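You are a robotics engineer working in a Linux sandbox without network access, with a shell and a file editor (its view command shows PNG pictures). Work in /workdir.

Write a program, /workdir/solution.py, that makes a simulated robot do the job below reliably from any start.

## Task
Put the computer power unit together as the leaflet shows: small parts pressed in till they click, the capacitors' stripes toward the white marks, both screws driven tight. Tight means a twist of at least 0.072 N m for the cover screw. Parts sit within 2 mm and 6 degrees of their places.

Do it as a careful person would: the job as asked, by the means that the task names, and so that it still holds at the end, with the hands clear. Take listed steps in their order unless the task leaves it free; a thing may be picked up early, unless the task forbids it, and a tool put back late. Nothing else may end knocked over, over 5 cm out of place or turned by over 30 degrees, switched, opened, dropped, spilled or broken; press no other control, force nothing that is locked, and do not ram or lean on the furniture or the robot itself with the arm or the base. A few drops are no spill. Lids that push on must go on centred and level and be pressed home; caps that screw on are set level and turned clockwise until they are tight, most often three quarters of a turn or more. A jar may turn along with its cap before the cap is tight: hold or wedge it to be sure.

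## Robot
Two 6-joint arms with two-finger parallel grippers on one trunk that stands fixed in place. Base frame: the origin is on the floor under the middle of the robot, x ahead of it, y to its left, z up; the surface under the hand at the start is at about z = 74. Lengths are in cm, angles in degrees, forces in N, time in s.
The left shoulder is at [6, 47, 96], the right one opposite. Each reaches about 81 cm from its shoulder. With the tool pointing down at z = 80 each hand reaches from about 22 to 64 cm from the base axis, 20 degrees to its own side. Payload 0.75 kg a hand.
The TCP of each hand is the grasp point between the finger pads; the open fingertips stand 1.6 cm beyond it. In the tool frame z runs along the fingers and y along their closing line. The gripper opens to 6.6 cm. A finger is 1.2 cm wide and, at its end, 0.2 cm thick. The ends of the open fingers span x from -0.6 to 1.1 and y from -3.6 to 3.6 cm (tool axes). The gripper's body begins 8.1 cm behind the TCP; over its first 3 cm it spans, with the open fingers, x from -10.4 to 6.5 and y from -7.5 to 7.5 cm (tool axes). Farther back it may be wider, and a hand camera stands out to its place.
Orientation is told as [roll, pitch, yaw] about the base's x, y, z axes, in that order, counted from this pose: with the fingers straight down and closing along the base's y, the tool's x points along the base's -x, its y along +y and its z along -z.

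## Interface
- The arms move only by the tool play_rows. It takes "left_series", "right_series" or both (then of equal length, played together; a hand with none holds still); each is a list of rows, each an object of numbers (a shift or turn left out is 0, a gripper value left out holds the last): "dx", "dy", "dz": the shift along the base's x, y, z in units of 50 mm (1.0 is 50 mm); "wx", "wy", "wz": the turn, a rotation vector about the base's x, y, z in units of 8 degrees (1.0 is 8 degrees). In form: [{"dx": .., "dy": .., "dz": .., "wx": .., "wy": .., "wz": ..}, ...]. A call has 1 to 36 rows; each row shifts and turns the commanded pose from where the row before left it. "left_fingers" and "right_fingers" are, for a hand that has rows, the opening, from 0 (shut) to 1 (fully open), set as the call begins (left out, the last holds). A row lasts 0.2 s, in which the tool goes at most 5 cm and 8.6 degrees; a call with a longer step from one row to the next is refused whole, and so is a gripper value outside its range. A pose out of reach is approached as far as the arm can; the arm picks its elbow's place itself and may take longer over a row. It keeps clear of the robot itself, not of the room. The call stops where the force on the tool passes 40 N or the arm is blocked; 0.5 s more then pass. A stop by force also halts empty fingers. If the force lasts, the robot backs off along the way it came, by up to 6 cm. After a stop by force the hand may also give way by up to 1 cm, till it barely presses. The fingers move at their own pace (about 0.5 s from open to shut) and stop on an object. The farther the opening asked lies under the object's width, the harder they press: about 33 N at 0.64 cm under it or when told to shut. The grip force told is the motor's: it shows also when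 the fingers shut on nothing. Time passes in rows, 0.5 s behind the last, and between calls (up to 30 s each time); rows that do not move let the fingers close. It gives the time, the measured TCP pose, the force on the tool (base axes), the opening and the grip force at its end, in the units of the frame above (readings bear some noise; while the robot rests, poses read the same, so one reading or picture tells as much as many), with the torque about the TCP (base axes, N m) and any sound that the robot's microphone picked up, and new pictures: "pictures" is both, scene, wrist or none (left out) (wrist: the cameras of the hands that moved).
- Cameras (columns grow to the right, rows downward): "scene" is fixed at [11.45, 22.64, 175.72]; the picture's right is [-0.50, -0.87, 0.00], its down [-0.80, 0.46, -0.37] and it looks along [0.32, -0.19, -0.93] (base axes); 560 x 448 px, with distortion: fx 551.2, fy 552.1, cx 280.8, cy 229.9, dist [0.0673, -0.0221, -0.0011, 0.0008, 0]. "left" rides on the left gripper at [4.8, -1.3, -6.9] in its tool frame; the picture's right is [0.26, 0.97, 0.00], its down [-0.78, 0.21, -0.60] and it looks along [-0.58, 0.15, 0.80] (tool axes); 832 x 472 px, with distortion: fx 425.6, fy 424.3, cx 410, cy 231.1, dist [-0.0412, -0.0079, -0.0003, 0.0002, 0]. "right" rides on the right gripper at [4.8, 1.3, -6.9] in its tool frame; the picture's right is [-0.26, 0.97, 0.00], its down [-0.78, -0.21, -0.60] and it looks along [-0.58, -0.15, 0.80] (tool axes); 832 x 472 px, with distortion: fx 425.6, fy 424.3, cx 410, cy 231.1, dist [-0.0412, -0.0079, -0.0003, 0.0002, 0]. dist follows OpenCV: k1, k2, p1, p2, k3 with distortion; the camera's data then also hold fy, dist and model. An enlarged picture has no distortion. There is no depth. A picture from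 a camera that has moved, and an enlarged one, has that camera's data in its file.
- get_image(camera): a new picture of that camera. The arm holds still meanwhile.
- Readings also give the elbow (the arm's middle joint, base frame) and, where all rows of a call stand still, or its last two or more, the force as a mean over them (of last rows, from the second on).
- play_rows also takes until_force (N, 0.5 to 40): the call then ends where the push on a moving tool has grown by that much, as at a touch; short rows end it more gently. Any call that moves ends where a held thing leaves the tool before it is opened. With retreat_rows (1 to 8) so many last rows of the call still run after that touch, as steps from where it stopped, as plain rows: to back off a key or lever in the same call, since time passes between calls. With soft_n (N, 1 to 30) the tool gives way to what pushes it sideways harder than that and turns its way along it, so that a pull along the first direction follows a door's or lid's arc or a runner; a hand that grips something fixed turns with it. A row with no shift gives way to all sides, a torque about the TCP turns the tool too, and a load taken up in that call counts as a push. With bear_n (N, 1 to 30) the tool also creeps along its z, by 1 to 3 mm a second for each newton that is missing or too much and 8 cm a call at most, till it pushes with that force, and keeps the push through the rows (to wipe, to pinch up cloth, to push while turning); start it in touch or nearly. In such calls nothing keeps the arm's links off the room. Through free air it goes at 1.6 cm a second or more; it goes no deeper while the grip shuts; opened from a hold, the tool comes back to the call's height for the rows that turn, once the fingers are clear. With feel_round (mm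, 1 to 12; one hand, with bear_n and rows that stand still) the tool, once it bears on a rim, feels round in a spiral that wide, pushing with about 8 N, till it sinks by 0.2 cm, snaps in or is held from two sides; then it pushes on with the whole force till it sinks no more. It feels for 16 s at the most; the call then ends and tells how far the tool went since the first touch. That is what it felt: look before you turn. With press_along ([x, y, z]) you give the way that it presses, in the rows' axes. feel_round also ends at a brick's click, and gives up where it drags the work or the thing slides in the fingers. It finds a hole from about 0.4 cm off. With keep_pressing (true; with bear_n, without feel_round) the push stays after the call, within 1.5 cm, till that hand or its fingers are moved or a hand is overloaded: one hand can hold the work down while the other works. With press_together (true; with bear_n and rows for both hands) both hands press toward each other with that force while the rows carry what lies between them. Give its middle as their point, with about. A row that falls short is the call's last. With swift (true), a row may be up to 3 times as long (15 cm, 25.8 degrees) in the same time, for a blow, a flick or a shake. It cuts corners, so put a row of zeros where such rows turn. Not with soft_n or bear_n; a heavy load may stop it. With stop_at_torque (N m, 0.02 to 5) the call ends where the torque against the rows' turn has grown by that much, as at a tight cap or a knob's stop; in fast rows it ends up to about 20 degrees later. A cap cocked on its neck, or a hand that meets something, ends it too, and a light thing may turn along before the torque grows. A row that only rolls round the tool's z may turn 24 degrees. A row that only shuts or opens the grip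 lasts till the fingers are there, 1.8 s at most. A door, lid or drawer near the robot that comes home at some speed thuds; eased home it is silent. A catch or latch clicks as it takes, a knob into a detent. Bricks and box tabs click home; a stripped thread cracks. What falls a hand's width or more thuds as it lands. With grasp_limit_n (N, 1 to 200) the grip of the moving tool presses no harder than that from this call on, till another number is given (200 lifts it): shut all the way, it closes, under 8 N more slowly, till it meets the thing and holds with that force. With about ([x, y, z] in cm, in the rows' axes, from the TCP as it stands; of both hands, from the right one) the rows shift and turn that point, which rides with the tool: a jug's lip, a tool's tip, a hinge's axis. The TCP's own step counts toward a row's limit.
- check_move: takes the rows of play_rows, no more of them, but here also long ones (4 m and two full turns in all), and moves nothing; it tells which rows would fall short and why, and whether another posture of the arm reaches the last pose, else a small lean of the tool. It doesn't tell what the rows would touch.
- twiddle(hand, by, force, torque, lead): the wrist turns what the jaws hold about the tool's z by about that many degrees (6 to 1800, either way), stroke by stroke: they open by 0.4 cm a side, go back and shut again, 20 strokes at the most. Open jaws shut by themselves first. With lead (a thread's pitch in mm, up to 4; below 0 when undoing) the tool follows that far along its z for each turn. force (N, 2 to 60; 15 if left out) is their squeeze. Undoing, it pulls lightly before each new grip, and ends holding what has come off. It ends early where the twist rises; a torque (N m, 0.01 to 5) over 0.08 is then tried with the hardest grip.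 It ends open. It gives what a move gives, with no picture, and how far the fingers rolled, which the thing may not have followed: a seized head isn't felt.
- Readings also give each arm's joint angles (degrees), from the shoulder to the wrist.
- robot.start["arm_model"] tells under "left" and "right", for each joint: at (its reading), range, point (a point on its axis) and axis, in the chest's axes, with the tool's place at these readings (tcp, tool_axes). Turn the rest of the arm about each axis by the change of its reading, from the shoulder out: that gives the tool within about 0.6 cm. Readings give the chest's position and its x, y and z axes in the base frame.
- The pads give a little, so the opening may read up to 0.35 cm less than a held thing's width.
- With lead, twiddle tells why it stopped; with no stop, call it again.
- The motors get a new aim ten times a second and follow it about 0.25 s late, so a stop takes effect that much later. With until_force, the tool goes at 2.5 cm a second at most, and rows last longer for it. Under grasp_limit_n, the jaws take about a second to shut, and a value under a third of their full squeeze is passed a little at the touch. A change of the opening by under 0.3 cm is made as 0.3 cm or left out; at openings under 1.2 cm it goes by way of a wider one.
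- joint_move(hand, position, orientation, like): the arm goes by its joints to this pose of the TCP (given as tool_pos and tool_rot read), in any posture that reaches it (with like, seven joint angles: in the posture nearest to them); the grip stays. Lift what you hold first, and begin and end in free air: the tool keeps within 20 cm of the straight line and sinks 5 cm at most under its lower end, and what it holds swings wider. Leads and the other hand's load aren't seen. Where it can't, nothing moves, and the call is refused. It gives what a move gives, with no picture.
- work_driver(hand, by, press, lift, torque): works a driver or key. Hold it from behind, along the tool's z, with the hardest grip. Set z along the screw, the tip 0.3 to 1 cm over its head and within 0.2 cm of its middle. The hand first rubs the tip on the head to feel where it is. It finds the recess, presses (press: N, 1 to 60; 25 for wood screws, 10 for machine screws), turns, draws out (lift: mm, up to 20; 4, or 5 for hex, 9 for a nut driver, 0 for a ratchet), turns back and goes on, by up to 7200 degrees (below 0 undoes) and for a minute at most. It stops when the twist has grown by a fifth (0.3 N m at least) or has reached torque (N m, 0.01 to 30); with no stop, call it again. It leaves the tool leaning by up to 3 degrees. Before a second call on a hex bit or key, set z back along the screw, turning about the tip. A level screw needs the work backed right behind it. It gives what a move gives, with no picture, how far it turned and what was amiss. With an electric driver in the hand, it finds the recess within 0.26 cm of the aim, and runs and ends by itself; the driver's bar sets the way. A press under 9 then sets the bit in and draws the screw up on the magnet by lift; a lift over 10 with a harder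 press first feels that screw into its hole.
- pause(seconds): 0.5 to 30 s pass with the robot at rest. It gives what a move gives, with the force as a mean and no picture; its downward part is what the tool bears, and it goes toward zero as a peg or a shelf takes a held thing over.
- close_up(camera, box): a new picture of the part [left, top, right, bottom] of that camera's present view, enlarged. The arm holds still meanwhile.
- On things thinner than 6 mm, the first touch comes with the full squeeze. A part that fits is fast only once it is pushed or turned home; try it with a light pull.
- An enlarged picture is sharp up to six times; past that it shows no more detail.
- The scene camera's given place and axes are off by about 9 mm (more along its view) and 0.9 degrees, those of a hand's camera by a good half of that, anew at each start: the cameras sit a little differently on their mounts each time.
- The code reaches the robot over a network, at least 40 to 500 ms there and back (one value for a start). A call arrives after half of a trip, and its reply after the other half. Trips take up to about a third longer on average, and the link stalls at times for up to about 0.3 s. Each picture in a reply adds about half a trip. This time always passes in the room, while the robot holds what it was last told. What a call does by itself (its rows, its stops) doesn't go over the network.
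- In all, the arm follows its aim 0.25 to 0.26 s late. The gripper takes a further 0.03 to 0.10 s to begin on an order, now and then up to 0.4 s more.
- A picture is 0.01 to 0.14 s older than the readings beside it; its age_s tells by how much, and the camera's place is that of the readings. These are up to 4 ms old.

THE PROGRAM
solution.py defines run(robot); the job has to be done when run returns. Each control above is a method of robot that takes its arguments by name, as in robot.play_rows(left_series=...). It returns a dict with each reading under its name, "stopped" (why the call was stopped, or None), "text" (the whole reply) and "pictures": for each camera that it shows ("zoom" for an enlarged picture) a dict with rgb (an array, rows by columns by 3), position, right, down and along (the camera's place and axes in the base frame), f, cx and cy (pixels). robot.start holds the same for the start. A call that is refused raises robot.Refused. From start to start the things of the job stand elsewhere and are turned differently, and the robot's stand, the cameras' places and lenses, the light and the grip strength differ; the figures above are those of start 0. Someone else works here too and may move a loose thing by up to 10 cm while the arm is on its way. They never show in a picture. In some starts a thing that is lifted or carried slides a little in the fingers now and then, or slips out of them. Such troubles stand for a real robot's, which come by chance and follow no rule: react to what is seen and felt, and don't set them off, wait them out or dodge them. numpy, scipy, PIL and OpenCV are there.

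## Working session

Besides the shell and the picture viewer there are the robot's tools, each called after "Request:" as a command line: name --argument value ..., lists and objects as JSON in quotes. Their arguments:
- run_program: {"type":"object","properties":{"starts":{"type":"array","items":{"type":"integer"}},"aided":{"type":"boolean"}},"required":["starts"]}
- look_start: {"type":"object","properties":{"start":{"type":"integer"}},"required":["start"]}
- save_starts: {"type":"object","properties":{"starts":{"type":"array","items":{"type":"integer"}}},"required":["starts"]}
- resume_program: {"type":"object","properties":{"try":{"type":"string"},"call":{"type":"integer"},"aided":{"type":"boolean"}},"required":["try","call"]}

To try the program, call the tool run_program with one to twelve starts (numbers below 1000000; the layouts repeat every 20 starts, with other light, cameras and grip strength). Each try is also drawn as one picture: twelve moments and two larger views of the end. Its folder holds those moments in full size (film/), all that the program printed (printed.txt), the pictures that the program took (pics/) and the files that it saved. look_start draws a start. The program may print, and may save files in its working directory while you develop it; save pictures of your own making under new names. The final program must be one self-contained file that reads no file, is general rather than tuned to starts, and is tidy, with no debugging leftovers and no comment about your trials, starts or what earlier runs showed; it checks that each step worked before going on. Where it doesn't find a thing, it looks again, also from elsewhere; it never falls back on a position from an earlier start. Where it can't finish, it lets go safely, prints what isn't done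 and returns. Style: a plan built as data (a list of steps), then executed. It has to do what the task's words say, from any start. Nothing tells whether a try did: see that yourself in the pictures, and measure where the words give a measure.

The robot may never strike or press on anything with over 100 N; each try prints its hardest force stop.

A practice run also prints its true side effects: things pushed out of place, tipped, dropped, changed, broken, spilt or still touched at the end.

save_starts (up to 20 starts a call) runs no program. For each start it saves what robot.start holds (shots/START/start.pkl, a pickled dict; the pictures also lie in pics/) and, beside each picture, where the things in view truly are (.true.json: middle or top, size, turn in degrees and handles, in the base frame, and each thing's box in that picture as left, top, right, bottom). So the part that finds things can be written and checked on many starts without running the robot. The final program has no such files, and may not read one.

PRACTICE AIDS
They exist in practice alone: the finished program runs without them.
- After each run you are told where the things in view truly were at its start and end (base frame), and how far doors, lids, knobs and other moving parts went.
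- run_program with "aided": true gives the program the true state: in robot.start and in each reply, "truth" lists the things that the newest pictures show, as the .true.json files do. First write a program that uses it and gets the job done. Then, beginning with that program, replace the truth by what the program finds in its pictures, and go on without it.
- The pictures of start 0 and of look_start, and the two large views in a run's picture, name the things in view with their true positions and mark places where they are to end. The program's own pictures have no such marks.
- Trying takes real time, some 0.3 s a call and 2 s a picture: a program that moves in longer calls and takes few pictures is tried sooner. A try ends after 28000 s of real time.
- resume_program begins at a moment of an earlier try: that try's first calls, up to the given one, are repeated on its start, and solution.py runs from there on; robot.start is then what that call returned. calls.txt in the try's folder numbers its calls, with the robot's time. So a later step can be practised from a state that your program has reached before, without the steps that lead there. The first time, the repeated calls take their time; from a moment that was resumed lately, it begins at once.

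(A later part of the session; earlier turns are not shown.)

```bash
cd /workdir && cat src/f_terrain.py src/g_scene.py
```

```text
# ---------------------------------------------------------------- keeping clear

MARGINS = np.array([0.1, 0.2, 0.4, 0.8, 1.5, 2.5, 4.5])


def lattice(xs, ys, zs, spacing):
    """Points on the faces of a box."""
    axes = [np.linspace(a, b, int(math.ceil((b - a) / spacing)) + 1) for a, b in (xs, ys, zs)]
    points = corners(*axes)
    return points[((points == points.min(0)) | (points == points.max(0))).any(1)]


def finger_outline():
    """Points on the finger of the +y side, with the grade of margin that each needs."""
    points = []
    for z in (1.6, 1.25, 0.9, 0.45, 0.0, -0.6, -1.2, -2.0, -2.8, -3.6):
        part = (1.6 - z) / 5.2
        for x in np.linspace(-0.2 - 1.8 * part, 0.8 + 1.2 * part, 3 + int(3 * part)):
            points += [(x, y, z, 0 if z > -0.1 else 1) for y in (0.5 * part, 0.16 + 2.25 * part)]
    knuckle = lattice((-2.8, 2.8), (0.55, 3.2), (-7.0, -4.5), 1.4)
    return np.vstack([points, np.c_[knuckle, np.full(len(knuckle), 2)]])


FINGER = finger_outline()
PALM = np.vstack([np.c_[points, np.full(len(points), grade)] for points, grade in (
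    (lattice((-3.1, 3.1), (-7.5, 7.5), (-9.6, -7.2), 1.6), 3),
    (lattice((3.1, 6.5), (-2.6, 2.6), (-9.6, -6.9), 1.8), 3),
    (lattice((-2.1, 2.1), (-2.1, 2.1), (-2.3, 0), 1.5) @ turn(-25 * Y) + (-8.25, 0, -10.4), 3),
    (lattice((-3.0, 3.0), (-3.0, 3.0), (-22.0, -10.0), 3.0), 4))])


def hand_outline(opening):
    finger = FINGER + (0, opening / 2, 0, 0)
    return np.vstack([finger, finger * (1, -1, 1, 1), PALM])


def surface_points(mesh, count):
    """Points strewn evenly over a mesh, the face of each, and the area that each stands for."""
    a, b, c = (mesh.points[mesh.faces[:, k]] for k in range(3))
    areas = np.cumsum(np.linalg.norm(np.cross(b - a, c - a), axis=1) / 2)
    face = np.searchsorted(areas, (np.arange(count) + 0.5) / count * areas[-1])
    u, v = np.sqrt(np.arange(count) * 0.7549 % 1)[:, None], (np.arange(count) * 0.5698 % 1)[:, None]
    return a[face] * (1 - u) + b[face] * u * (1 - v) + c[face] * u * v, face, areas[-1] / count


class Terrain:
    """How high things stand over each spot. What clears it may also rise straight up."""

    CELL, CORNER, SHAPE = 0.1, np.array([-40.0, -60.0]), (800, 1200)

    def __init__(self, things):
        heights = np.full(self.SHAPE, -1.2, np.float32)
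        tops = np.vstack([carry(place, mesh.points)[mesh.faces[mesh.normals @ place[2, :3] > -0.01]]
                          for mesh, place in things])
        outlines = np.rint((tops[..., 1::-1] - self.CORNER[::-1]) / self.CELL * 16).astype(np.int32)
        levels = tops[..., 2].max(1)
        for k in np.argsort(levels):
            cv2.fillConvexPoly(heights, outlines[k], float(levels[k]), shift=4)
        self.heights, self.grown = heights, np.empty((len(MARGINS), *self.SHAPE), np.float32)
        reached = 0
        for grade, margin in enumerate(MARGINS):
            for reached in range(reached + 1, round(margin / self.CELL) + 1):
                shape = cv2.MORPH_CROSS if reached % 2 else cv2.MORPH_RECT
                heights = cv2.dilate(heights, cv2.getStructuringElement(shape, (3, 3)))
            self.grown[grade] = heights + 0.8 * margin

    def cells(self, points):
        cells = np.clip((points[..., :2] - self.CORNER) / self.CELL + 0.5, 0, np.subtract(self.SHAPE, 1)).astype(int)
        return cells[..., 0], cells[..., 1]

    def room(self, points, grades):
        """How far each point lies over the terrain grown by the margin of its grade."""
        return points[..., 2] - self.grown[(np.minimum(grades, len(MARGINS) - 1), *self.cells(points))]

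    def clearance(self, tools, outline, extra=0):
        """The least room of an outline, for each of a stack of poses."""
        points = outline[:, :3] @ np.swapaxes(tools[:, :3, :3], 1, 2) + tools[:, None, :3, 3]
        return self.room(points, outline[:, 3].astype(int) + extra).min(1)

    def forearm_clearance(self, arm, joints):
        swing, upper = np.radians(arm.kinematics.sense * joints[:, 0]), np.radians(joints[:, 1] + UPPER_ARM_BEND)
        lower = np.radians(joints[:, 1] + joints[:, 2])
        along = np.linspace(0.3, 1.0, 6) * FOREARM
        out = UPPER_ARM * np.sin(upper)[:, None] + np.sin(lower)[:, None] * along
        up = UPPER_ARM * np.cos(upper)[:, None] + np.cos(lower)[:, None] * along
        points = np.stack([out * np.cos(swing)[:, None], out * np.sin(swing)[:, None], up - 2.0], -1)
        return self.room(carry(arm.ends()[0], points + arm.kinematics.shoulder), 6).min(1)

    def in_sight(self, eyes, target):
        """Whether the target can be seen from each of these places."""
        rays = eyes - target
        steps = np.arange(1.0, 20.0, 0.2)[:, None, None] * rays / np.linalg.norm(rays, axis=1, keepdims=True) + target
        return (steps[..., 2] > self.heights[self.cells(steps)]).all(0)


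def strain(joints):
    """How awkward postures are; infinite where the arm cannot hold them or steer well."""
    with np.errstate(invalid='ignore'):
        slack = np.minimum(joints - JOINT_LOW, JOINT_HIGH - joints).min(-1)
        stretch = joints[..., 2] - UPPER_ARM_BEND
        usable = (slack > 3) & (stretch > 14) & (joints[..., 4] > 12)
        cost = (np.maximum(35 - stretch, 0) / 20)**2 + (np.maximum(30 - joints[..., 4], 0) / 18)**2
        cost += (np.maximum(15 - slack, 0) / 12)**2 + (joints[..., 3] / 150)**2
    return np.where(usable, cost, np.inf)


def eased(count):
    return (1 - np.cos(np.linspace(0, np.pi, count + 1)[1:])) / 2


def straight(arm, start, end, pace=1.0):
    """Joint angles along the straight line between two poses, a row apart."""
    step = gap(start, end)
    count = int(1.6 * max(norm(step[:3]) / pace, norm(step[3:]) / (3 * pace))) + 1
    return arm.joints_for(np.array([nudged(start, step * part) for part in eased(count)]))


def arch(start, end, rise):
    """Joint angles from one posture to another, with the shoulder raised on the way."""
    count = int(1.6 * max(np.abs((end - start) * (2.2, 2.2, 1.5, 1, 1, 0.7)).max() / 9, rise / 3)) + 2
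    parts = eased(count)
    path = start + parts[:, None] * (end - start)
    lift = rise * 2 * np.sqrt(parts * (1 - parts))
    path[:, 1] -= lift
    path[:, 4] = np.clip(path[:, 4] + lift * np.cos(np.radians(path[:, 3])), 5, JOINT_HIGH[4] - 3)
    return path


def way_to(arm, goal, terrain, outline):
    """Joint angles that lead to a pose: straight up, over everything, and straight down."""
    def stairs(tool, margin):
        lifts = np.array([0.0, 1.5, 3.0, 5.0, 7.0, 9.0, 12.0, 15.0, 18.0, 22.0])
        tools = np.array([shifted(tool, lift * Z) for lift in lifts])
        joints = arm.joints_for(tools)
        fine = (terrain.clearance(tools, outline, margin) > 0) & (joints[:, 2] > UPPER_ARM_BEND + 8)
        fine &= (joints > JOINT_LOW).all(1) & (joints < JOINT_HIGH).all(1)
        return list(zip(lifts[fine], tools[fine], joints[fine]))[:3]

    start = arm.tool()
    for near, far in ((2, 3), (2, 2), (1, 2), (1, 1)):
        choices = [(up[0] + down[0] + 0.7 * rise, up, down, rise)
                   for up in stairs(start, near) for down in stairs(goal, near) for rise in (0, 4, 8, 13, 19, 27)]
        for _, up, down, rise in sorted(choices, key=lambda choice: choice[0]):
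            path = arch(up[2], down[2], rise)
            dense = np.linspace(np.vstack([up[2], path[:-1]]), path, 3, endpoint=False).reshape(-1, 6)
            tools = np.array([arm.tool(joints) for joints in dense])
            away = np.minimum(*[np.linalg.norm(tools[:, :3, 3] - end[1][:3, 3], axis=1) for end in (up, down)]) > 4
            if (terrain.clearance(tools, outline, near).min() > -0.1 and terrain.forearm_clearance(arm, dense).min() > 0
                    and (terrain.clearance(tools, outline, far)[away] > 0).all()):
                return [*(straight(arm, start, up[1]) if up[0] else ()), *path,
                        *(straight(arm, down[1], goal) if down[0] else ())]
    return None
# ---------------------------------------------------------------- what is where

MESHES = {name: Mesh(solids) for name, solids in dict(
    bench=bench_solids(), case=case_solids(), board=board_solids(), fuse=fuse_solids(), choke=choke_solids(),
    card=card_solids(), capacitor=capacitor_solids(), fan=fan_solids(), cover=cover_solids(), screw=screw_solids(),
    driver=driver_solids(), finger=finger_solids(), finger2=mirrored(finger_solids()), knuckle=knuckle_solids(),
    knuckle2=mirrored(knuckle_solids())).items()}
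LEAFLET = Mesh([solid for k in range(9) for solid in box((17 + 1.5 * k, 40), (-34, 34), (-1, 3 * k + 2.5), 'white')])
TRUNK = Mesh(box((-5, 17.2), (-62, 62), (70, 83.5), 'black'))
UNSEEN = Mesh(box((-15, 15), (-38, 42), (0, 9.3), 'black'))
ELBOW_ROOM = Mesh(post(0, 0, 8.0, (0, 30), 'black'))
BENCH_HEIGHT = 75.2

# Where the kit's holders keep their parts, and how closely.
HELD_READY = {
    'case': (pose((1, 0, 0)), (0.06, 0.06, 0.01, 0.05, 0.05, 0.5)),
    'board': (pose((6, 17.1, 1.36)), (0.1, 0.1, 0.03, 0.3, 0.3, 1)),
    'fuse': (pose((-11.5, 17, 1.1)), (0.03, 0.05, 0.03, 1, 0.1, 1)),
    'card': (pose((-11.5, 26.5, 0.3)), (0.08, 0.05, 0.03, 1, 3, 2)),
    'driver': (pose((*DRIVER_STAND, 0)), (0.3, 0.3, 0.1, 3, 3, 0.1)),
}
LEAST_DOUBT = spread_of(0.01, 0.01, 0.01, 0.1, 0.1, 0.1)


def kind_of(name):
    return name.split()[0]


def finger_bodies(frame, opening, blind):
    return [Body(MESHES[name + suffix], frame, pose(sign * opening / 2 * Y), blind or name == 'knuckle')
            for name in ('finger', 'knuckle') for suffix, sign in (('', 1), ('2', -1))]


def locate_bench(views):
    """The pose of the work board in the base frame: the oblong that covers the most brown."""
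    xs, ys = np.arange(-10, 110, 0.5), np.arange(-70, 80, 0.5)
    ground = np.stack(np.broadcast_arrays(xs[:, None], ys, BENCH_HEIGHT), -1)
    votes = np.zeros(ground.shape[:2], np.float32)
    for view in views:
        lit, hues = view.tones[..., 0] > 3.45, view.tones[..., 1:]
        hues = hues - np.median(hues[lit & (hues[..., 0] < np.median(hues[lit][:, 0]))], 0)
        brown = np.square((hues - (0.42, 0.04)) / (0.13, 0.05)).sum(-1) < 2.4
        pixels = view.project({'base': np.eye(4)}, ground)
        votes += look_up(np.float32(brown - 0.5 * (lit & (hues[..., 0] < 0.2))), pixels) * view.holds(pixels)
    around = corners(*[np.arange(-45, 45.1, 0.5)] * 2, [0]).reshape(181, 181, 3)
    best = []
    for yaw in range(-12, 13, 2):
        outside = (np.abs(around @ turn(yaw * Z)[:, :2]) - (15, 38)).max(-1)
        shape = np.float32(2.0 * (outside < 0) - (outside < 4))
        _, score, _, (column, row) = cv2.minMaxLoc(cv2.filter2D(votes, -1, shape, borderType=cv2.BORDER_CONSTANT))
        best.append((score, xs[row], ys[column], yaw))
    _, x, y, yaw = max(best)
    return pose((x, y, BENCH_HEIGHT), turn(yaw * Z))


class Scene:
    """Beliefs about the parts, kept true by the pictures of the hand cameras."""

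    def __init__(self, robot):
        self.robot = robot
        self.arms = {side: Arm(robot, side) for side in SIDES}
        self.beliefs = {name: Belief(name, 'world', place, spread_of(*doubt)) for name, (place, doubt) in HELD_READY.items()}
        self.surveyed = False

    def pose_of(self, name):
        if name in self.beliefs:
            return self.pose_of(self.beliefs[name].parent) @ self.beliefs[name].mean
        return self.arms[name].tool() if name in self.arms else np.eye(4)

    def poses(self):
        return {name: self.pose_of(name) for name in ['world', *self.arms, *self.beliefs]}

    def bodies(self, without=()):
        return [Body(MESHES['bench'], 'world')] + [
            Body(MESHES[kind_of(name)], name) for name in self.beliefs if name not in without]

    def put(self, name, parent, place, doubt):
        """Believe that a part lies at this place in the world and from now on rides on parent."""
        self.beliefs[name] = Belief(name, parent, inverse(self.pose_of(parent)) @ place, spread_of(*doubt))

    def loosen(self, name):
        """Allow that a part has been nudged since it was last seen."""
        belief = self.beliefs[name]
        self.beliefs[name] = belief._replace(spread=belief.spread + spread_of(0.06, 0.06, 0.03, 0.7, 0.7, 1.5))

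    def terrain(self, arm, without=(), added=()):
        held = [name for name, belief in self.beliefs.items() if belief.parent in self.arms]
        things = [(body.mesh, self.pose_of(body.frame)) for body in self.bodies([*held, *without])]
        things += [(LEAFLET, np.eye(4)), (TRUNK, arm.ends()[0])] + [(UNSEEN, np.eye(4))] * (not self.surveyed)
        if 'driver' in held and 'driver' not in without and self.beliefs['driver'].parent != arm.side:
            things.append((ELBOW_ROOM, self.pose_of('driver')))
        return Terrain([*things, *added])

    def view(self, arm, around=None):
        """A new picture from a hand's camera, enlarged to take in some points if they are given."""
        if around is None:
            picture = self.robot.get_image(camera=arm.side)['pictures'][arm.side]
        else:
            picture = self.robot.close_up(camera=arm.side, box=self.zoom_box(arm, around))['pictures']['zoom']
        arm.crept(arm.locate, camera_pose(picture) @ inverse(arm.told_mount))
        fingers = [body for hand in self.arms.values() for body in finger_bodies(hand.side, hand.gape(), True)]
        return View(picture, arm.side, arm.mount, fingers)

    def zoom_box(self, arm, points):
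        wide = self.robot.start['pictures'][arm.side]
        size = np.array(wide['rgb'].shape[1::-1])
        local = carry(inverse(arm.tool() @ arm.mount), points)
        pixels = wide['f'] * local[:, :2] / np.maximum(local[:, 2:], 2.0) + (wide['cx'], wide['cy'])
        low, high = np.clip(pixels.min(0), 0, size), np.clip(pixels.max(0), 0, size)
        half = size / 2 * np.clip(((high - low) / size).max(), 0.25, 1.0)
        middle = np.clip((low + high) / 2, half, size - half)
        return [int(value) for value in (*(middle - half), *(middle + half))]

    def fit(self, arm, views):
        return Fit(views, self.bodies(), self.poses(), [arm.belief(), *self.beliefs.values()])

    def adopt(self, arm, fit):
        arm.learn(fit.belief(arm.side))
        for name, old in self.beliefs.items():
            new = fit.belief(name, old.parent)
            self.beliefs[name] = new._replace(spread=new.spread + LEAST_DOUBT * (np.diag(new.spread) < 0.98 * np.diag(old.spread)))

    def look(self, arm, around=None, wide=True, held=None):
        """Bring the beliefs in line with new pictures: a wide one, and one enlarged around some points."""
        views = [self.view(arm)] if wide else []
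        if around is not None:
            views.append(self.view(arm, around))
        fit, doubt = self.fit(arm, views), arm.belief().spread
        if np.trace(doubt[:3, :3]) > 0.3**2:
            fit.search(arm.side, doubt, (8, 4))
        fit.refine(10, 6, 4)
        if not self.registered(fit):
            fit = self.fit(arm, views).search(arm.side, 9 * doubt, (8, 4)).refine(10, 6, 4)
        if held and fit.support(held)[0] < 0.55:
            axes = both(fit.poses[self.beliefs[held].parent])
            slack = 16 * axes @ self.beliefs[held].spread @ axes.T
            again = Fit(views, fit.bodies, fit.poses, fit.beliefs).search(held, slack, (12, 6)).refine(8, 5, 4)
            fit = max(fit, again, key=lambda candidate: candidate.support(held)[0])
        if self.registered(fit):
            self.adopt(arm, fit)
        return fit

    @staticmethod
    def registered(fit):
        share, count = fit.support('world', *fit.riders('case'))
        return share > 0.5 or count < 40

    def outline_of(self, name, margin=0.0, place=None):
        """The corners of a box around a part."""
        points = MESHES[kind_of(name)].points
        return carry(self.pose_of(name) if place is None else place, corners(*zip(points.min(0) - margin, points.max(0) + margin)))

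    def calibrate_camera(self, arm):
        """Find where a camera sits on its hand from how the fingers show; returns a view with open fingers."""
        views = []
        for opening in (1.2, 2.6, 4.4, FULL_OPENING):
            arm.set_opening(opening)
            picture = self.robot.get_image(camera=arm.side)['pictures'][arm.side]
            views.append(View(picture, 'camera', np.eye(4), finger_bodies('hand', arm.opening, False)))
        belief = Belief('camera', 'hand', arm.mount, spread_of(0.5, 0.5, 0.5, 0.5, 0.5, 0.5))
        fit = Fit(views, [], {'hand': np.eye(4), 'camera': arm.mount}, [belief])
        fit.search('camera', belief.spread, (12, 6)).refine(20, 10, 6, 4)
        if fit.support()[0] < 0.6:
            raise Trouble(f'the {arm.side} camera does not show its fingers clearly')
        arm.mount = fit.poses['camera']
        return picture

    def register(self, arm, picture):
        """Find the work board in an arm's first picture, and with it the arm's place in the world."""
        own = View(picture, 'base', arm.reading @ arm.mount)
        fixed = self.robot.get_image(camera='scene')['pictures']['scene']
        fixed = View(fixed, 'base', camera_pose(fixed))
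        stands = [other.ends()[0] for other in self.arms.values() if other.errors.any()]
        stands += [inverse(locate_bench(views)) for views in ([own], [own, fixed], [fixed])]
        view, tries = View(picture, arm.side, arm.mount, finger_bodies(arm.side, arm.opening, True)), []
        for arm.stand in stands:
            fit = self.fit(arm, [view]).search(arm.side, arm.belief().spread, (16, 8, 4)).refine(12, 8, 5, 4)
            tries.append((fit.support()[0] * (fit.support()[1] > 150), arm.stand, fit))
            if tries[-1][0] > 0.7:
                break
        support, arm.stand, fit = max(tries, key=lambda entry: entry[0])
        if support < 0.58:
            raise Trouble(f'the {arm.side} camera does not show the work board')
        self.adopt(arm, fit)
        return fit
```

```bash
cd /workdir && cat src/i_grasp.py src/k_screws.py src/j_skills.py
```

```text
# ---------------------------------------------------------------- choosing grasps

# The fingers close on point along one of the axes. Their tips go one of the depths past it, with the
# pads off centre by one of the slides, and they lean about the closing line by up to lean from the part's upright.
Grip = namedtuple('Grip', 'point axes width depths lean slides', defaults=((0.0,),))
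Grasp = namedtuple('Grasp', 'tool point axis width cost')
Move = namedtuple('Move', 'arm grasp target final')

BESIDE_STRIPE = [turn(angle * Z) @ Y for angle in (0, -15, 15, -30, 30, -45, 45)]
GRIPS = {
    'board': [Grip((-0.09, -0.64, 2.9), [X], 2.92, (0.7,), 45)],
    'fuse': [Grip((0, 0, 0), [turn(angle * Y) @ X for angle in (0, -10, 10, -20, 20)], 0.62, (0.45,), 30)],
    'choke': [Grip((0, 0, 1.95), [X], 2.66, (0.5, 0.25, 0.1), 135), Grip((0, 0, 2.4), [Y], 1.1, (0.7,), 30)],
    'card': [Grip((0, 0, 3.7), [X], 0.52, (0.7,), 45)],
    'capacitor': [Grip((0, 0, 3.0), BESIDE_STRIPE, 2.14, (0.6, 0.35), 135)],
    'fan': [Grip((0, 0, 7.5), [Y], 2.52, (0.5, 0.25), 45)],
    'cover': [Grip((0, 0, 8.7), [X], 4.25, (0.65, 0.45), 37.5)],
    'screw': [Grip((0, 0, 1.33), [X], 0.9, (0.3, 0.2), 135, (0.0, -0.3, 0.3))],
}
PAD_MIDDLE, FINGER_END, LEAST_PLAY = 0.3, 1.6, 0.35
STEEPEST_LEAN, RESTAGING = 62, 2.5


def is_upright(place):
    return place[2, 2] > 0.9


def grasps_of(kind, upright):
    """Poses of the tool in a part's own axes."""
    grasps = []
    for grip in GRIPS[kind]:
        most = min(grip.lean, 45) if upright else grip.lean
        for axis in grip.axes if upright or kind == 'fuse' else grip.axes[:1]:
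            for lean in np.arange(-most, most + 1, 7.5):
                along = turn(lean * axis) @ unit(axis * axis[2] - Z)
                for side in (axis, -axis):
                    rotation = np.c_[np.cross(side, along), side, along]
                    for (rank, depth), slide in itertools.product(enumerate(grip.depths), grip.slides):
                        tool = pose(grip.point - rotation @ (PAD_MIDDLE + slide, 0, FINGER_END - depth), rotation)
                        grasps.append(Grasp(tool, np.array(grip.point), side, grip.width, 0.25 * rank + abs(slide)))
    return grasps


def grasp_costs(arm, terrain, places, grasps, lift, banned):
    """How awkward each grasp is for a part at each of these places; infinite where it cannot be."""
    tools = places[:, None] @ np.array([grasp.tool for grasp in grasps])
    leans = np.degrees(np.arccos(np.clip(-tools[..., 2, 2], -1, 1)))
    cost = np.where(leans < STEEPEST_LEAN, (leans / 45)**4 + (leans / 60)**2 + (tools[..., 2, 1] / 0.4)**2, np.inf)
    for side, tool in banned:
        near = (np.abs(tools[..., :3, :3] - tool[:3, :3]).max((-1, -2)) < 0.1) & (np.abs(tools - tool)[..., 3].max(-1) < 1.5)
        cost[near & (side == arm.side)] += 6
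    widths = np.array([grasp.width for grasp in grasps]) + np.zeros(cost.shape)
    for width in np.unique(widths):
        rows, columns = np.nonzero(np.isfinite(cost) & (widths == width))
        for first in range(0, len(rows), 2000):
            mine = rows[first:first + 2000], columns[first:first + 2000]
            cost[mine] += stance_costs(arm, terrain, tools[mine], min(width + 2 * LEAST_PLAY, FULL_OPENING), lift)
    return cost


def stance_costs(arm, terrain, tools, opening, lift):
    joints = arm.joints_for(tools)
    cost = 0.5 * (strain(joints) + strain(arm.joints_for(tools + lift * np.outer(np.r_[Z, 0], (0, 0, 0, 1)))))
    outline = hand_outline(opening)
    fine = np.flatnonzero(np.isfinite(cost))
    cost[fine[terrain.forearm_clearance(arm, joints[fine]) < 0]] = np.inf
    for extra, penalty in ((0, np.inf), (1, 1.0), (2, 0.3)):
        fine = np.flatnonzero(np.isfinite(cost))
        raised = outline + np.outer(outline[:, 3] == 0, (0, 0, -0.8 * (MARGINS[extra] - MARGINS[0]), 0))
        cost[fine[terrain.clearance(tools[fine], raised, extra) < 0]] += penalty
    return cost


def staging_places(kind, terrain, rests):
    """Poses in which a part can be set down on free stretches of the bench."""
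    free = cv2.distanceTransform(np.uint8(np.abs(terrain.heights) < 0.05), cv2.DIST_L2, 3) * terrain.CELL
    free, places = np.minimum(cv2.blur(free, (5, 5)), 4.5), []
    points = surface_points(MESHES[kind], 60)[0]
    while True:
        _, room, _, (column, row) = cv2.minMaxLoc(free)
        if room < 1.8:
            return np.array(places).reshape(-1, 4, 4)
        cv2.circle(free, (column, row), 50, 0, -1)
        spot = (*(terrain.CORNER + terrain.CELL * np.array([row, column])), 0)
        for place in [pose(spot, turn(yaw * Z)) @ rest for rest in rests for yaw in range(0, 360, 15)]:
            if terrain.grown[(2, *terrain.cells(carry(place, points)))].max() < 0.8 * MARGINS[2] + 0.05:
                places.append(place)


def plan_move(scene, name, goals, lift, banned, straight_from=lambda place: True):
    """The first move on the cheapest way of a part to one of its goals, set down in between where need be."""
    kind, here = kind_of(name), scene.pose_of(name)
    grasps, arms = grasps_of(kind, is_upright(here) and kind != 'screw'), list(scene.arms.values())

    def costs(places, height, **changes):
        return np.hstack([grasp_costs(arm, scene.terrain(arm, **changes), places, grasps, height, banned) for arm in arms])

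    start = costs(here[None], 3.0)[0] + np.tile([grasp.cost for grasp in grasps], len(arms))
    ends = costs(goals, lift, without=[name], added=[(MESHES[kind], goals[0])])
    total = start + ends.min(0) + (0 if straight_from(here) else np.inf)
    best = int(np.argmin(total))
    move, least = Move(arms[best // len(grasps)], grasps[best % len(grasps)], goals[np.argmin(ends[:, best])], True), total[best]
    if kind in LOOSE and least > start.min() + ends.min() + RESTAGING:
        places = staging_places(kind, scene.terrain(arms[0], without=[name]), LOOSE[kind][1])
        stops = costs(places, 3.0, without=[name]) + 0.01 * np.linalg.norm(places[:, :3, 3] - here[:3, 3], axis=1)[:, None]
        again = stops + np.tile([grasp.cost for grasp in grasps], len(arms)) + RESTAGING
        onward = direct = np.where([straight_from(place) for place in places], (again + ends.min(0)).min(1), np.inf)
        for _ in range(2):
            onward = np.minimum(direct, (again + (stops + onward[:, None]).min(0, initial=np.inf)).min(1))
        ways = start + stops + onward[:, None]
        if ways.min(initial=np.inf) < least:
            stop, best = np.unravel_index(np.argmin(ways), ways.shape)
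            move, least = Move(arms[best // len(grasps)], grasps[best % len(grasps)], places[stop], False), ways.min()
    if not np.isfinite(least):
        raise Trouble(f'no grasp takes the {name} to its place')
    return move, least
# ---------------------------------------------------------------- screws

SPINS = np.array([pose(rotation=turn(yaw * Z)) for yaw in range(0, 360, 5)])
COVER_TOP, HEAD_TOP = 7.76, 1.56


def best_sweep(arm, terrain, centre, hold, span, opening):
    """The cost and first heading of the handiest clockwise stroke about an upright axis, for a tool pose on that axis."""
    tools = pose(centre) @ SPINS @ hold
    joints, cost = arm.joints_for(tools), stance_costs(arm, terrain, tools, opening, 1.0)
    with np.errstate(invalid='ignore'):
        jump = np.abs(joints - np.roll(joints, 1, 0)).max(1)
        cost = np.where(jump < 20, cost + (jump / 12)**2, np.inf)
    total = np.mean([np.roll(cost, k) for k in range(span // 5 + 1)], 0)
    return total.min(), 5.0 * np.argmin(total)


def driver_hold(lean):
    return pose((0, 0, 16.3), tool_rotation(0, lean)) @ pose(-0.2 * X)
# ---------------------------------------------------------------- moving about and looking round

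PARKED = pose((28, 48, 110), tool_rotation(0))
OVERVIEWS = [pose((25, 20, 113), tool_rotation(-15, -10)), pose((30, 16, 112), tool_rotation(-5, -5))]
SURVEY_SPOTS = {'left': [(7, 30), (-8, 28), (10, 8), (-9, 6)], 'right': [(-9, -6), (10, -8), (9, -30), (-7, -22)]}
LOOSE_PARTS = ['cover', 'fan', 'capacitor 1', 'capacitor 2', 'choke', 'screw 1', 'screw 2']
VIEW_ROTATIONS = np.array([tool_rotation(yaw, lean, roll) for yaw in range(-180, 180, 20)
                           for lean in (-36, -24, -12, 0, 12, 24, 36) for roll in (-15, 0, 15)])


def for_side(tool, side):
    """A pose of the left hand in the base frame, mirrored where it is for the right one."""
    mirror = np.diag([1, SIDES[side], 1, 1])
    return mirror @ tool @ mirror


def swing_high(arm, tool):
    """Go to a pose in the base frame that lies high over the table, before anything is known."""
    raised = arm.kinematics.backward(shifted(arm.reading, max(0.0, 106 - arm.reading[2, 3]) * Z))
    raised = raised if np.isfinite(raised).all() else arm.joints - (0, 10, 0, 0, 0, 0)
    if not arm.follow([*arch(arm.joints, raised, 0), *arch(raised, arm.kinematics.backward(for_side(tool, arm.side)), 3)]):
        raise Trouble(f'the {arm.side} arm cannot move freely')


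def held_by(scene, arm):
    return next((name for name, belief in scene.beliefs.items() if belief.parent == arm.side), None)


def travel(scene, arm, goal, opening=None):
    """Take a hand to a pose by a way that is clear, once the other hand has left the bench."""
    for other in scene.arms.values():
        if other is not arm:
            park(scene, other)
    carry_to(scene, arm, goal, opening)


def park(scene, arm):
    if norm(gap(arm.reading, for_side(PARKED, arm.side))[:3]) > 8:
        carry_to(scene, arm, arm.ends()[0] @ for_side(PARKED, arm.side))


def carry_to(scene, arm, goal, opening=None):
    outline, held = hand_outline(arm.opening), held_by(scene, arm)
    if opening is not None:
        outline = np.vstack([outline, hand_outline(opening)[:2 * len(FINGER)]])
    if held:
        mesh = MESHES[kind_of(held)]
        points = carry(scene.beliefs[held].mean, surface_points(mesh, int(45 * mesh.radius))[0])
        outline = np.vstack([outline, np.c_[points, np.ones(len(points))]])
    path = way_to(arm, goal, scene.terrain(arm), outline)
    if path is None:
        raise Trouble(f'the {arm.side} hand finds no clear way')
    fingers = {} if opening is None else {arm.side + '_fingers': min(opening / FULL_OPENING, 1.0)}
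    if not arm.follow(path, **fingers):
        raise Trouble(f'the {arm.side} hand was stopped on its way')


def viewpoints(scene, arm, target, distance, slant):
    """Poses from which a hand's camera sees a point from about the slant's direction, the handiest first."""
    terrain, ray = scene.terrain(arm), unit((PAD_MIDDLE, 0, FINGER_END) - arm.mount[:3, 3])
    tools = np.tile(np.eye(4), (len(VIEW_ROTATIONS), 1, 1))
    tools[:, :3, :3] = VIEW_ROTATIONS
    tools[:, :3, 3] = target - VIEW_ROTATIONS @ (arm.mount[:3, 3] + distance * ray)
    joints, askew = arm.joints_for(tools), np.degrees(np.arccos(np.clip(-VIEW_ROTATIONS @ ray @ unit(slant), -1, 1)))
    cost = strain(joints) + (askew / 18)**2 + 0.004 * np.abs(joints - arm.joints).sum(1)
    fine = np.flatnonzero(np.isfinite(cost))
    fine = fine[(terrain.clearance(tools[fine], hand_outline(FULL_OPENING), 3) > 0)
                & (terrain.forearm_clearance(arm, joints[fine]) > 0)]
    if scene.surveyed:
        fine = fine[scene.terrain(arm, ['driver'] * (scene.beliefs['driver'].parent != 'world')).in_sight((tools[fine] @ arm.mount)[:, :3, 3], target)]
    return [(cost[k], arm, tools[k]) for k in fine[np.argsort(cost[fine])][:4]]


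def go_and_see(scene, arms, target, distance, slants=(Z,)):
    """Bring the handiest of these hands to where it sees a point; returns that arm, or None."""
    choices = [choice for arm in arms for slant in slants for choice in viewpoints(scene, arm, np.asarray(target, float), distance, slant)]
    for _, arm, tool in sorted(choices, key=lambda choice: choice[0]):
        if arm.may_reach(arm.joints_for(tool)):
            travel(scene, arm, tool, FULL_OPENING)
            return arm
    return None


def missing(scene):
    return [name for name in LOOSE_PARTS if name not in scene.beliefs]


def spot_missing(scene, arm, fit):
    if scene.registered(fit):
        given_up = set()
        for name in missing(scene):
            if kind_of(name) not in given_up and not spot_part(scene, arm, fit.views[0], name):
                given_up.add(kind_of(name))


def get_bearings(scene):
    """Calibrate each hand's camera high over the bench and find the bench with it."""
    for arm in scene.arms.values():
        if arm.side == 'right':
            swing_high(arm, PARKED)
    for arm in scene.arms.values():
        for tool in OVERVIEWS:
            swing_high(arm, tool)
            try:
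                fit = scene.register(arm, scene.calibrate_camera(arm))
                break
            except Trouble:
                if tool is OVERVIEWS[-1]:
                    raise
        spot_missing(scene, arm, fit)
        for x, y in SURVEY_SPOTS[arm.side]:
            if go_and_see(scene, [arm], (x, y, 0), 27):
                spot_missing(scene, arm, scene.look(arm))
        park(scene, arm)
    scene.surveyed = True


# ---------------------------------------------------------------- handling


def tip_error(arm, goal, point):
    """The step that is left to the goal, for a point given in the tool's axes."""
    return gap(arm.tool() @ pose(point), goal @ pose(point))


def glide(arm, goal, pace=0.5):
    """Move the hand straight to a pose nearby."""
    path = straight(arm, arm.tool(), goal, pace)
    if not np.isfinite(path).all():
        raise Trouble(f'the {arm.side} hand cannot reach that far')
    return arm.follow(path)


def inch(arm, step, point, shoulder, rows=1, **options):
    """Make a small step with the wrist, which is finest, and with the shoulder if told; the other joints stay stuck."""
    used, weights = [1, 3, 4, 5][not shoulder:], np.array([1, 1, 1 if shoulder else 0.1, 0.02, 0.02, 0.05])
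    effect, change = lever(arm.tool()[:3, :3] @ point) @ arm.jacobian(), np.zeros(6)
    change[used] = np.linalg.lstsq(effect[:, used] * weights[:, None], step * weights, rcond=None)[0]
    return arm.follow([arm.joints + change * (k + 1) / rows for k in range(rows)], fine=True, **options)


def trim(arm, goal, point, tolerance, height=0.25):
    """Bring a point of the hand to its goal, within a tolerance sideways and another in height."""
    for _ in range(10):
        error = tip_error(arm, goal, point)
        if norm(error[:2]) > 0.6 or abs(error[2]) > 1.5 or norm(error[3:]) > 2.0:
            glide(arm, goal)
        elif norm(error[:2]) > tolerance or abs(error[2]) > height:
            inch(arm, 0.85 * error, point, abs(error[2]) > height, 1 + int(abs(error[2]) / 0.3))
        else:
            break
    if _ > 5: print('    trim', _, tip_error(arm, goal, point))
    return tip_error(arm, goal, point)


def bearing(arm, point, force, joints=None):
    """The lead of the joints that makes a point of the hand push down with a force."""
    effect = lever(arm.tool(joints)[:3, :3] @ point) @ arm.jacobian(joints)
    return -np.degrees(effect[2]) * force / 100 / STIFFNESS


def widest_opening(scene, arm, tool, grasp, most, terrain):
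    for play in np.arange(most, LEAST_PLAY, -0.1):
        opening = min(grasp.width + 2 * play, FULL_OPENING)
        raised = hand_outline(opening) - np.outer(hand_outline(opening)[:, 3] == 0, (0, 0, 0.16, 0))
        if terrain.clearance(tool[None], raised, 1)[0] > 0:
            return opening
    return min(grasp.width + 2 * LEAST_PLAY, FULL_OPENING)


def pinch_of(grasp):
    """Where the fingers pinch a part, in the tool's axes."""
    return carry(inverse(grasp.tool), grasp.point)


def grip_doubt(in_hand, pinch, scale):
    """How far a part may have shifted between the fingers, and turned about where they pinch it."""
    to_origin = lever(in_hand[:3, 3] - pinch)
    return to_origin @ spread_of(*(scale * np.array([0.08, 0.03, 0.08, 0.7, 3.0, 0.7]))) @ to_origin.T


def see_resting(scene, arm, name, wide=True):
    """Look at a part that lies free, and make sure that it is still there."""
    scene.loosen(name)
    fit = scene.look(arm, scene.outline_of(name, 2.0), wide)
    print('  resting', name, np.array(fit.support(name)), 'bg', np.array(fit.support('world', 'case', 'board')))
    if fit.support(name)[0] < 0.5:
        raise Trouble(f'the {name} is not where it was')
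    return fit


def see_held(scene, arm, name, grasp, around=(), wide=False):
    """Look at a held part together with what lies around its goal."""
    belief = scene.beliefs[name]
    scene.beliefs[name] = belief._replace(spread=belief.spread + grip_doubt(belief.mean, pinch_of(grasp), 0.7))
    fit = scene.look(arm, np.vstack([scene.outline_of(name, 0.5), *around]), wide, held=name)
    print('  held', name, np.array(fit.support(name)), gap(belief.mean, scene.beliefs[name].mean), 'bg', np.array(fit.support('world', 'case', 'board')))
    return fit


def read_marks(scene, arm, name, fit):
    """Tell which way round a fan or capacitor is; returns whether the picture showed that."""
    place = facing_shown(scene, fit.views[-1], name)
    if place is not None:
        print('  marks', name, gap(scene.pose_of(name), place))
        scene.put(name, scene.beliefs[name].parent, place, (0.08, 0.08, 0.08, 2, 2, 2))
        scene.adopt(arm, scene.fit(arm, fit.views).refine(5, 4))
    return place is not None


def examine(scene, name):
    """Look at the marked face of a fan or capacitor."""
    place, mesh = scene.pose_of(name), MESHES[kind_of(name)]
    target = np.r_[carry(place, mesh.middle)[:2], carry(place, mesh.points)[:, 2].max() - 0.3]
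    face = place[:3, 1 if name == 'fan' else 2]
    slants = [Z] if abs(face[2]) > 0.7 else [Z + face, Z - face]
    for distance in (17, 21, 25):
        arm = go_and_see(scene, scene.arms.values(), target, distance + mesh.radius - 2, slants)
        if arm and read_marks(scene, arm, name, see_resting(scene, arm, name)):
            return
    raise Trouble(f'no picture shows which way round the {name} is')


def pick(scene, arm, name, grasp):
    """Take a part and lift it clear of its place."""
    def goal(height):
        return shifted(scene.pose_of(name) @ grasp.tool, height * Z)

    pinch = pinch_of(grasp)
    travel(scene, arm, goal(3.5), widest_opening(scene, arm, goal(0), grasp, 0.8, scene.terrain(arm)))
    see_resting(scene, arm, name)
    glide(arm, goal(1.4))
    trim(arm, goal(1.1), pinch, 0.15, 0.45)
    see_resting(scene, arm, name, False)
    trim(arm, goal(-tip_error(arm, goal(0), pinch)[2]), pinch, 0.08)
    trim(arm, goal(0), pinch, 0.1, 0.12)
    arm.set_opening(0.0, 5)
    print('  grip', arm.opening, arm.reply[arm.side + '_finger_force'])
    if not -0.45 < arm.opening - grasp.width < 0.25 or arm.opening < 0.05:
        raise Trouble(f'the fingers did not close on the {name}')
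    before = inverse(arm.tool()) @ scene.pose_of(name)
    middle = carry(before, grasp.point)
    rotation = turn(np.degrees(np.cross(before[:3, :3] @ grasp.axis, Y))) @ before[:3, :3]
    in_hand = pose(middle * (1, 0, 1) - rotation @ grasp.point, rotation)
    scene.beliefs[name] = Belief(name, arm.side, in_hand, grip_doubt(in_hand, pinch, 1.0))
    if not glide(arm, shifted(arm.tool(), 3.0 * Z)):
        raise Trouble(f'the {name} does not come up')
    see_held(scene, arm, name, grasp)


def let_go(scene, arm, name, grasp, parent):
    """Open the fingers where a part now rests, and raise them clear of it."""
    scene.put(name, parent, scene.pose_of(name), (0.1, 0.1, 0.1, 2, 2, 2))
    arm.set_opening(widest_opening(scene, arm, arm.tool(), grasp, 0.6, scene.terrain(arm)), 4)
    glide(arm, shifted(arm.tool(), 3.0 * Z))


def set_down(scene, arm, name, grasp, place):
    """Stand a held part on the bench."""
    def goal(height):
        return shifted(place, height * Z) @ inverse(scene.beliefs[name].mean)

    pinch = pinch_of(grasp)
    travel(scene, arm, goal(2.0))
    see_held(scene, arm, name, grasp, wide=True)
    glide(arm, goal(0.7))
    trim(arm, goal(0.5), pinch, 0.3, 0.3)
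    inch(arm, tip_error(arm, goal(-0.15), pinch) * (0, 0, 1, 1, 1, 1), pinch, True, 4, touching=True)
    print('  down', tip_error(arm, goal(0), pinch), arm.force)
    let_go(scene, arm, name, grasp, 'world')
    scene.put(name, 'world', shifted(place, (scene.pose_of(name) - place)[:3, 3] * (1, 1, 0)), resting_doubt(kind_of(name)))
    return see_resting(scene, arm, name)


def press(arm, point, most):
    """Push down with a point of the hand, harder and harder, till a snap is heard; tells whether it was."""
    clicks, resting = arm.clicks, arm.joints + arm.lead
    start = arm.tool()
    for force in range(5, most + 1, 5):
        ok = arm.play([resting + bearing(arm, point, force)] * 3)
        print('  ', force, ok, tip_error(arm, start, point), arm.force, [l for l in arm.reply['text'].split('\n') if not l.startswith(('left', 'right', 'time', 'chest'))])
        if not ok:
            return arm.clicks > clicks
        if arm.clicks > clicks:
            break
    arm.play([resting] * 2)
    return arm.clicks > clicks


def insert(scene, arm, name, grasp, seat, fitting):
    """Take a held part through its gates, lower it onto its seat and press it home."""
    def goal(offset):
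        return shifted(scene.pose_of(fitting.parent) @ seat, offset) @ inverse(scene.beliefs[name].mean)

    def look(wide):
        see_held(scene, arm, name, grasp, [scene.outline_of(name, 1.5, scene.pose_of(fitting.parent) @ seat)], wide)
        return scene.beliefs[name].mean[:3, 3]

    travel(scene, arm, goal(fitting.gates[0] + 1.5 * Z))
    foot = look(True)
    for gate in fitting.gates:
        glide(arm, goal(gate))
        trim(arm, goal(gate), foot, 0.15)
        foot = look(False)
        trim(arm, goal(gate), foot, 0.06, 0.3)
    if fitting.gates[-1][2] - fitting.drop > 2:
        glide(arm, goal((fitting.drop + 0.9) * Z), 0.3)
        print('  glided', tip_error(arm, goal((fitting.drop + 0.9) * Z), foot), arm.force)
        trim(arm, goal((fitting.drop + 0.7) * Z), foot, 0.1, 0.3)
    inch(arm, tip_error(arm, goal(fitting.drop * Z), foot), foot, True, 6, touching=True)
    print('  down', tip_error(arm, goal(fitting.drop * Z), foot), arm.force)
    if not fitting.drop:
        press(arm, pinch_of(grasp), fitting.force)
    let_go(scene, arm, name, grasp, fitting.parent)
    if fitting.drop:
        scene.put(name, fitting.parent, scene.pose_of(fitting.parent) @ seat, (0.1, 0.1, 0.3, 1, 1, 1))
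    see_resting(scene, arm, name)
    print('  rel', gap(scene.pose_of(fitting.parent) @ seat, scene.pose_of(name)))


def push_home(scene, name, spot, force):
    """Press on a spot of a part with shut fingertips; tells whether it snapped."""
    tip, target = np.array([PAD_MIDDLE, 0, FINGER_END]), carry(scene.pose_of(name), spot)
    tools = np.tile(np.eye(4), (len(VIEW_ROTATIONS), 1, 1))
    tools[:, :3, :3], tools[:, :3, 3] = VIEW_ROTATIONS, target + 0.3 * Z - VIEW_ROTATIONS @ tip
    leans = np.degrees(np.arccos(-VIEW_ROTATIONS[:, 2, 2]))
    costs = [stance_costs(arm, scene.terrain(arm), tools, 0.0, 3.0) + (leans / 25)**2 for arm in scene.arms.values()]
    side, best = np.unravel_index(np.argmin(costs), np.shape(costs))
    arm = list(scene.arms.values())[side]

    def goal(height):
        return pose(carry(scene.pose_of(name), spot) + height * Z - VIEW_ROTATIONS[best] @ tip, VIEW_ROTATIONS[best])

    travel(scene, arm, goal(2.0), 2.5)
    see_resting(scene, arm, name)
    arm.set_opening(0.0)
    glide(arm, goal(0.7))
    trim(arm, goal(0.5), tip, 0.12, 0.3)
    inch(arm, tip_error(arm, goal(-0.1), tip), tip, True, 4, touching=True)
    print('  touch', tip_error(arm, goal(0), tip), arm.force)
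    snapped = press(arm, tip, force)
    glide(arm, goal(3.0))
    arm.set_opening(3.0)
    see_resting(scene, arm, name)
    return snapped
```

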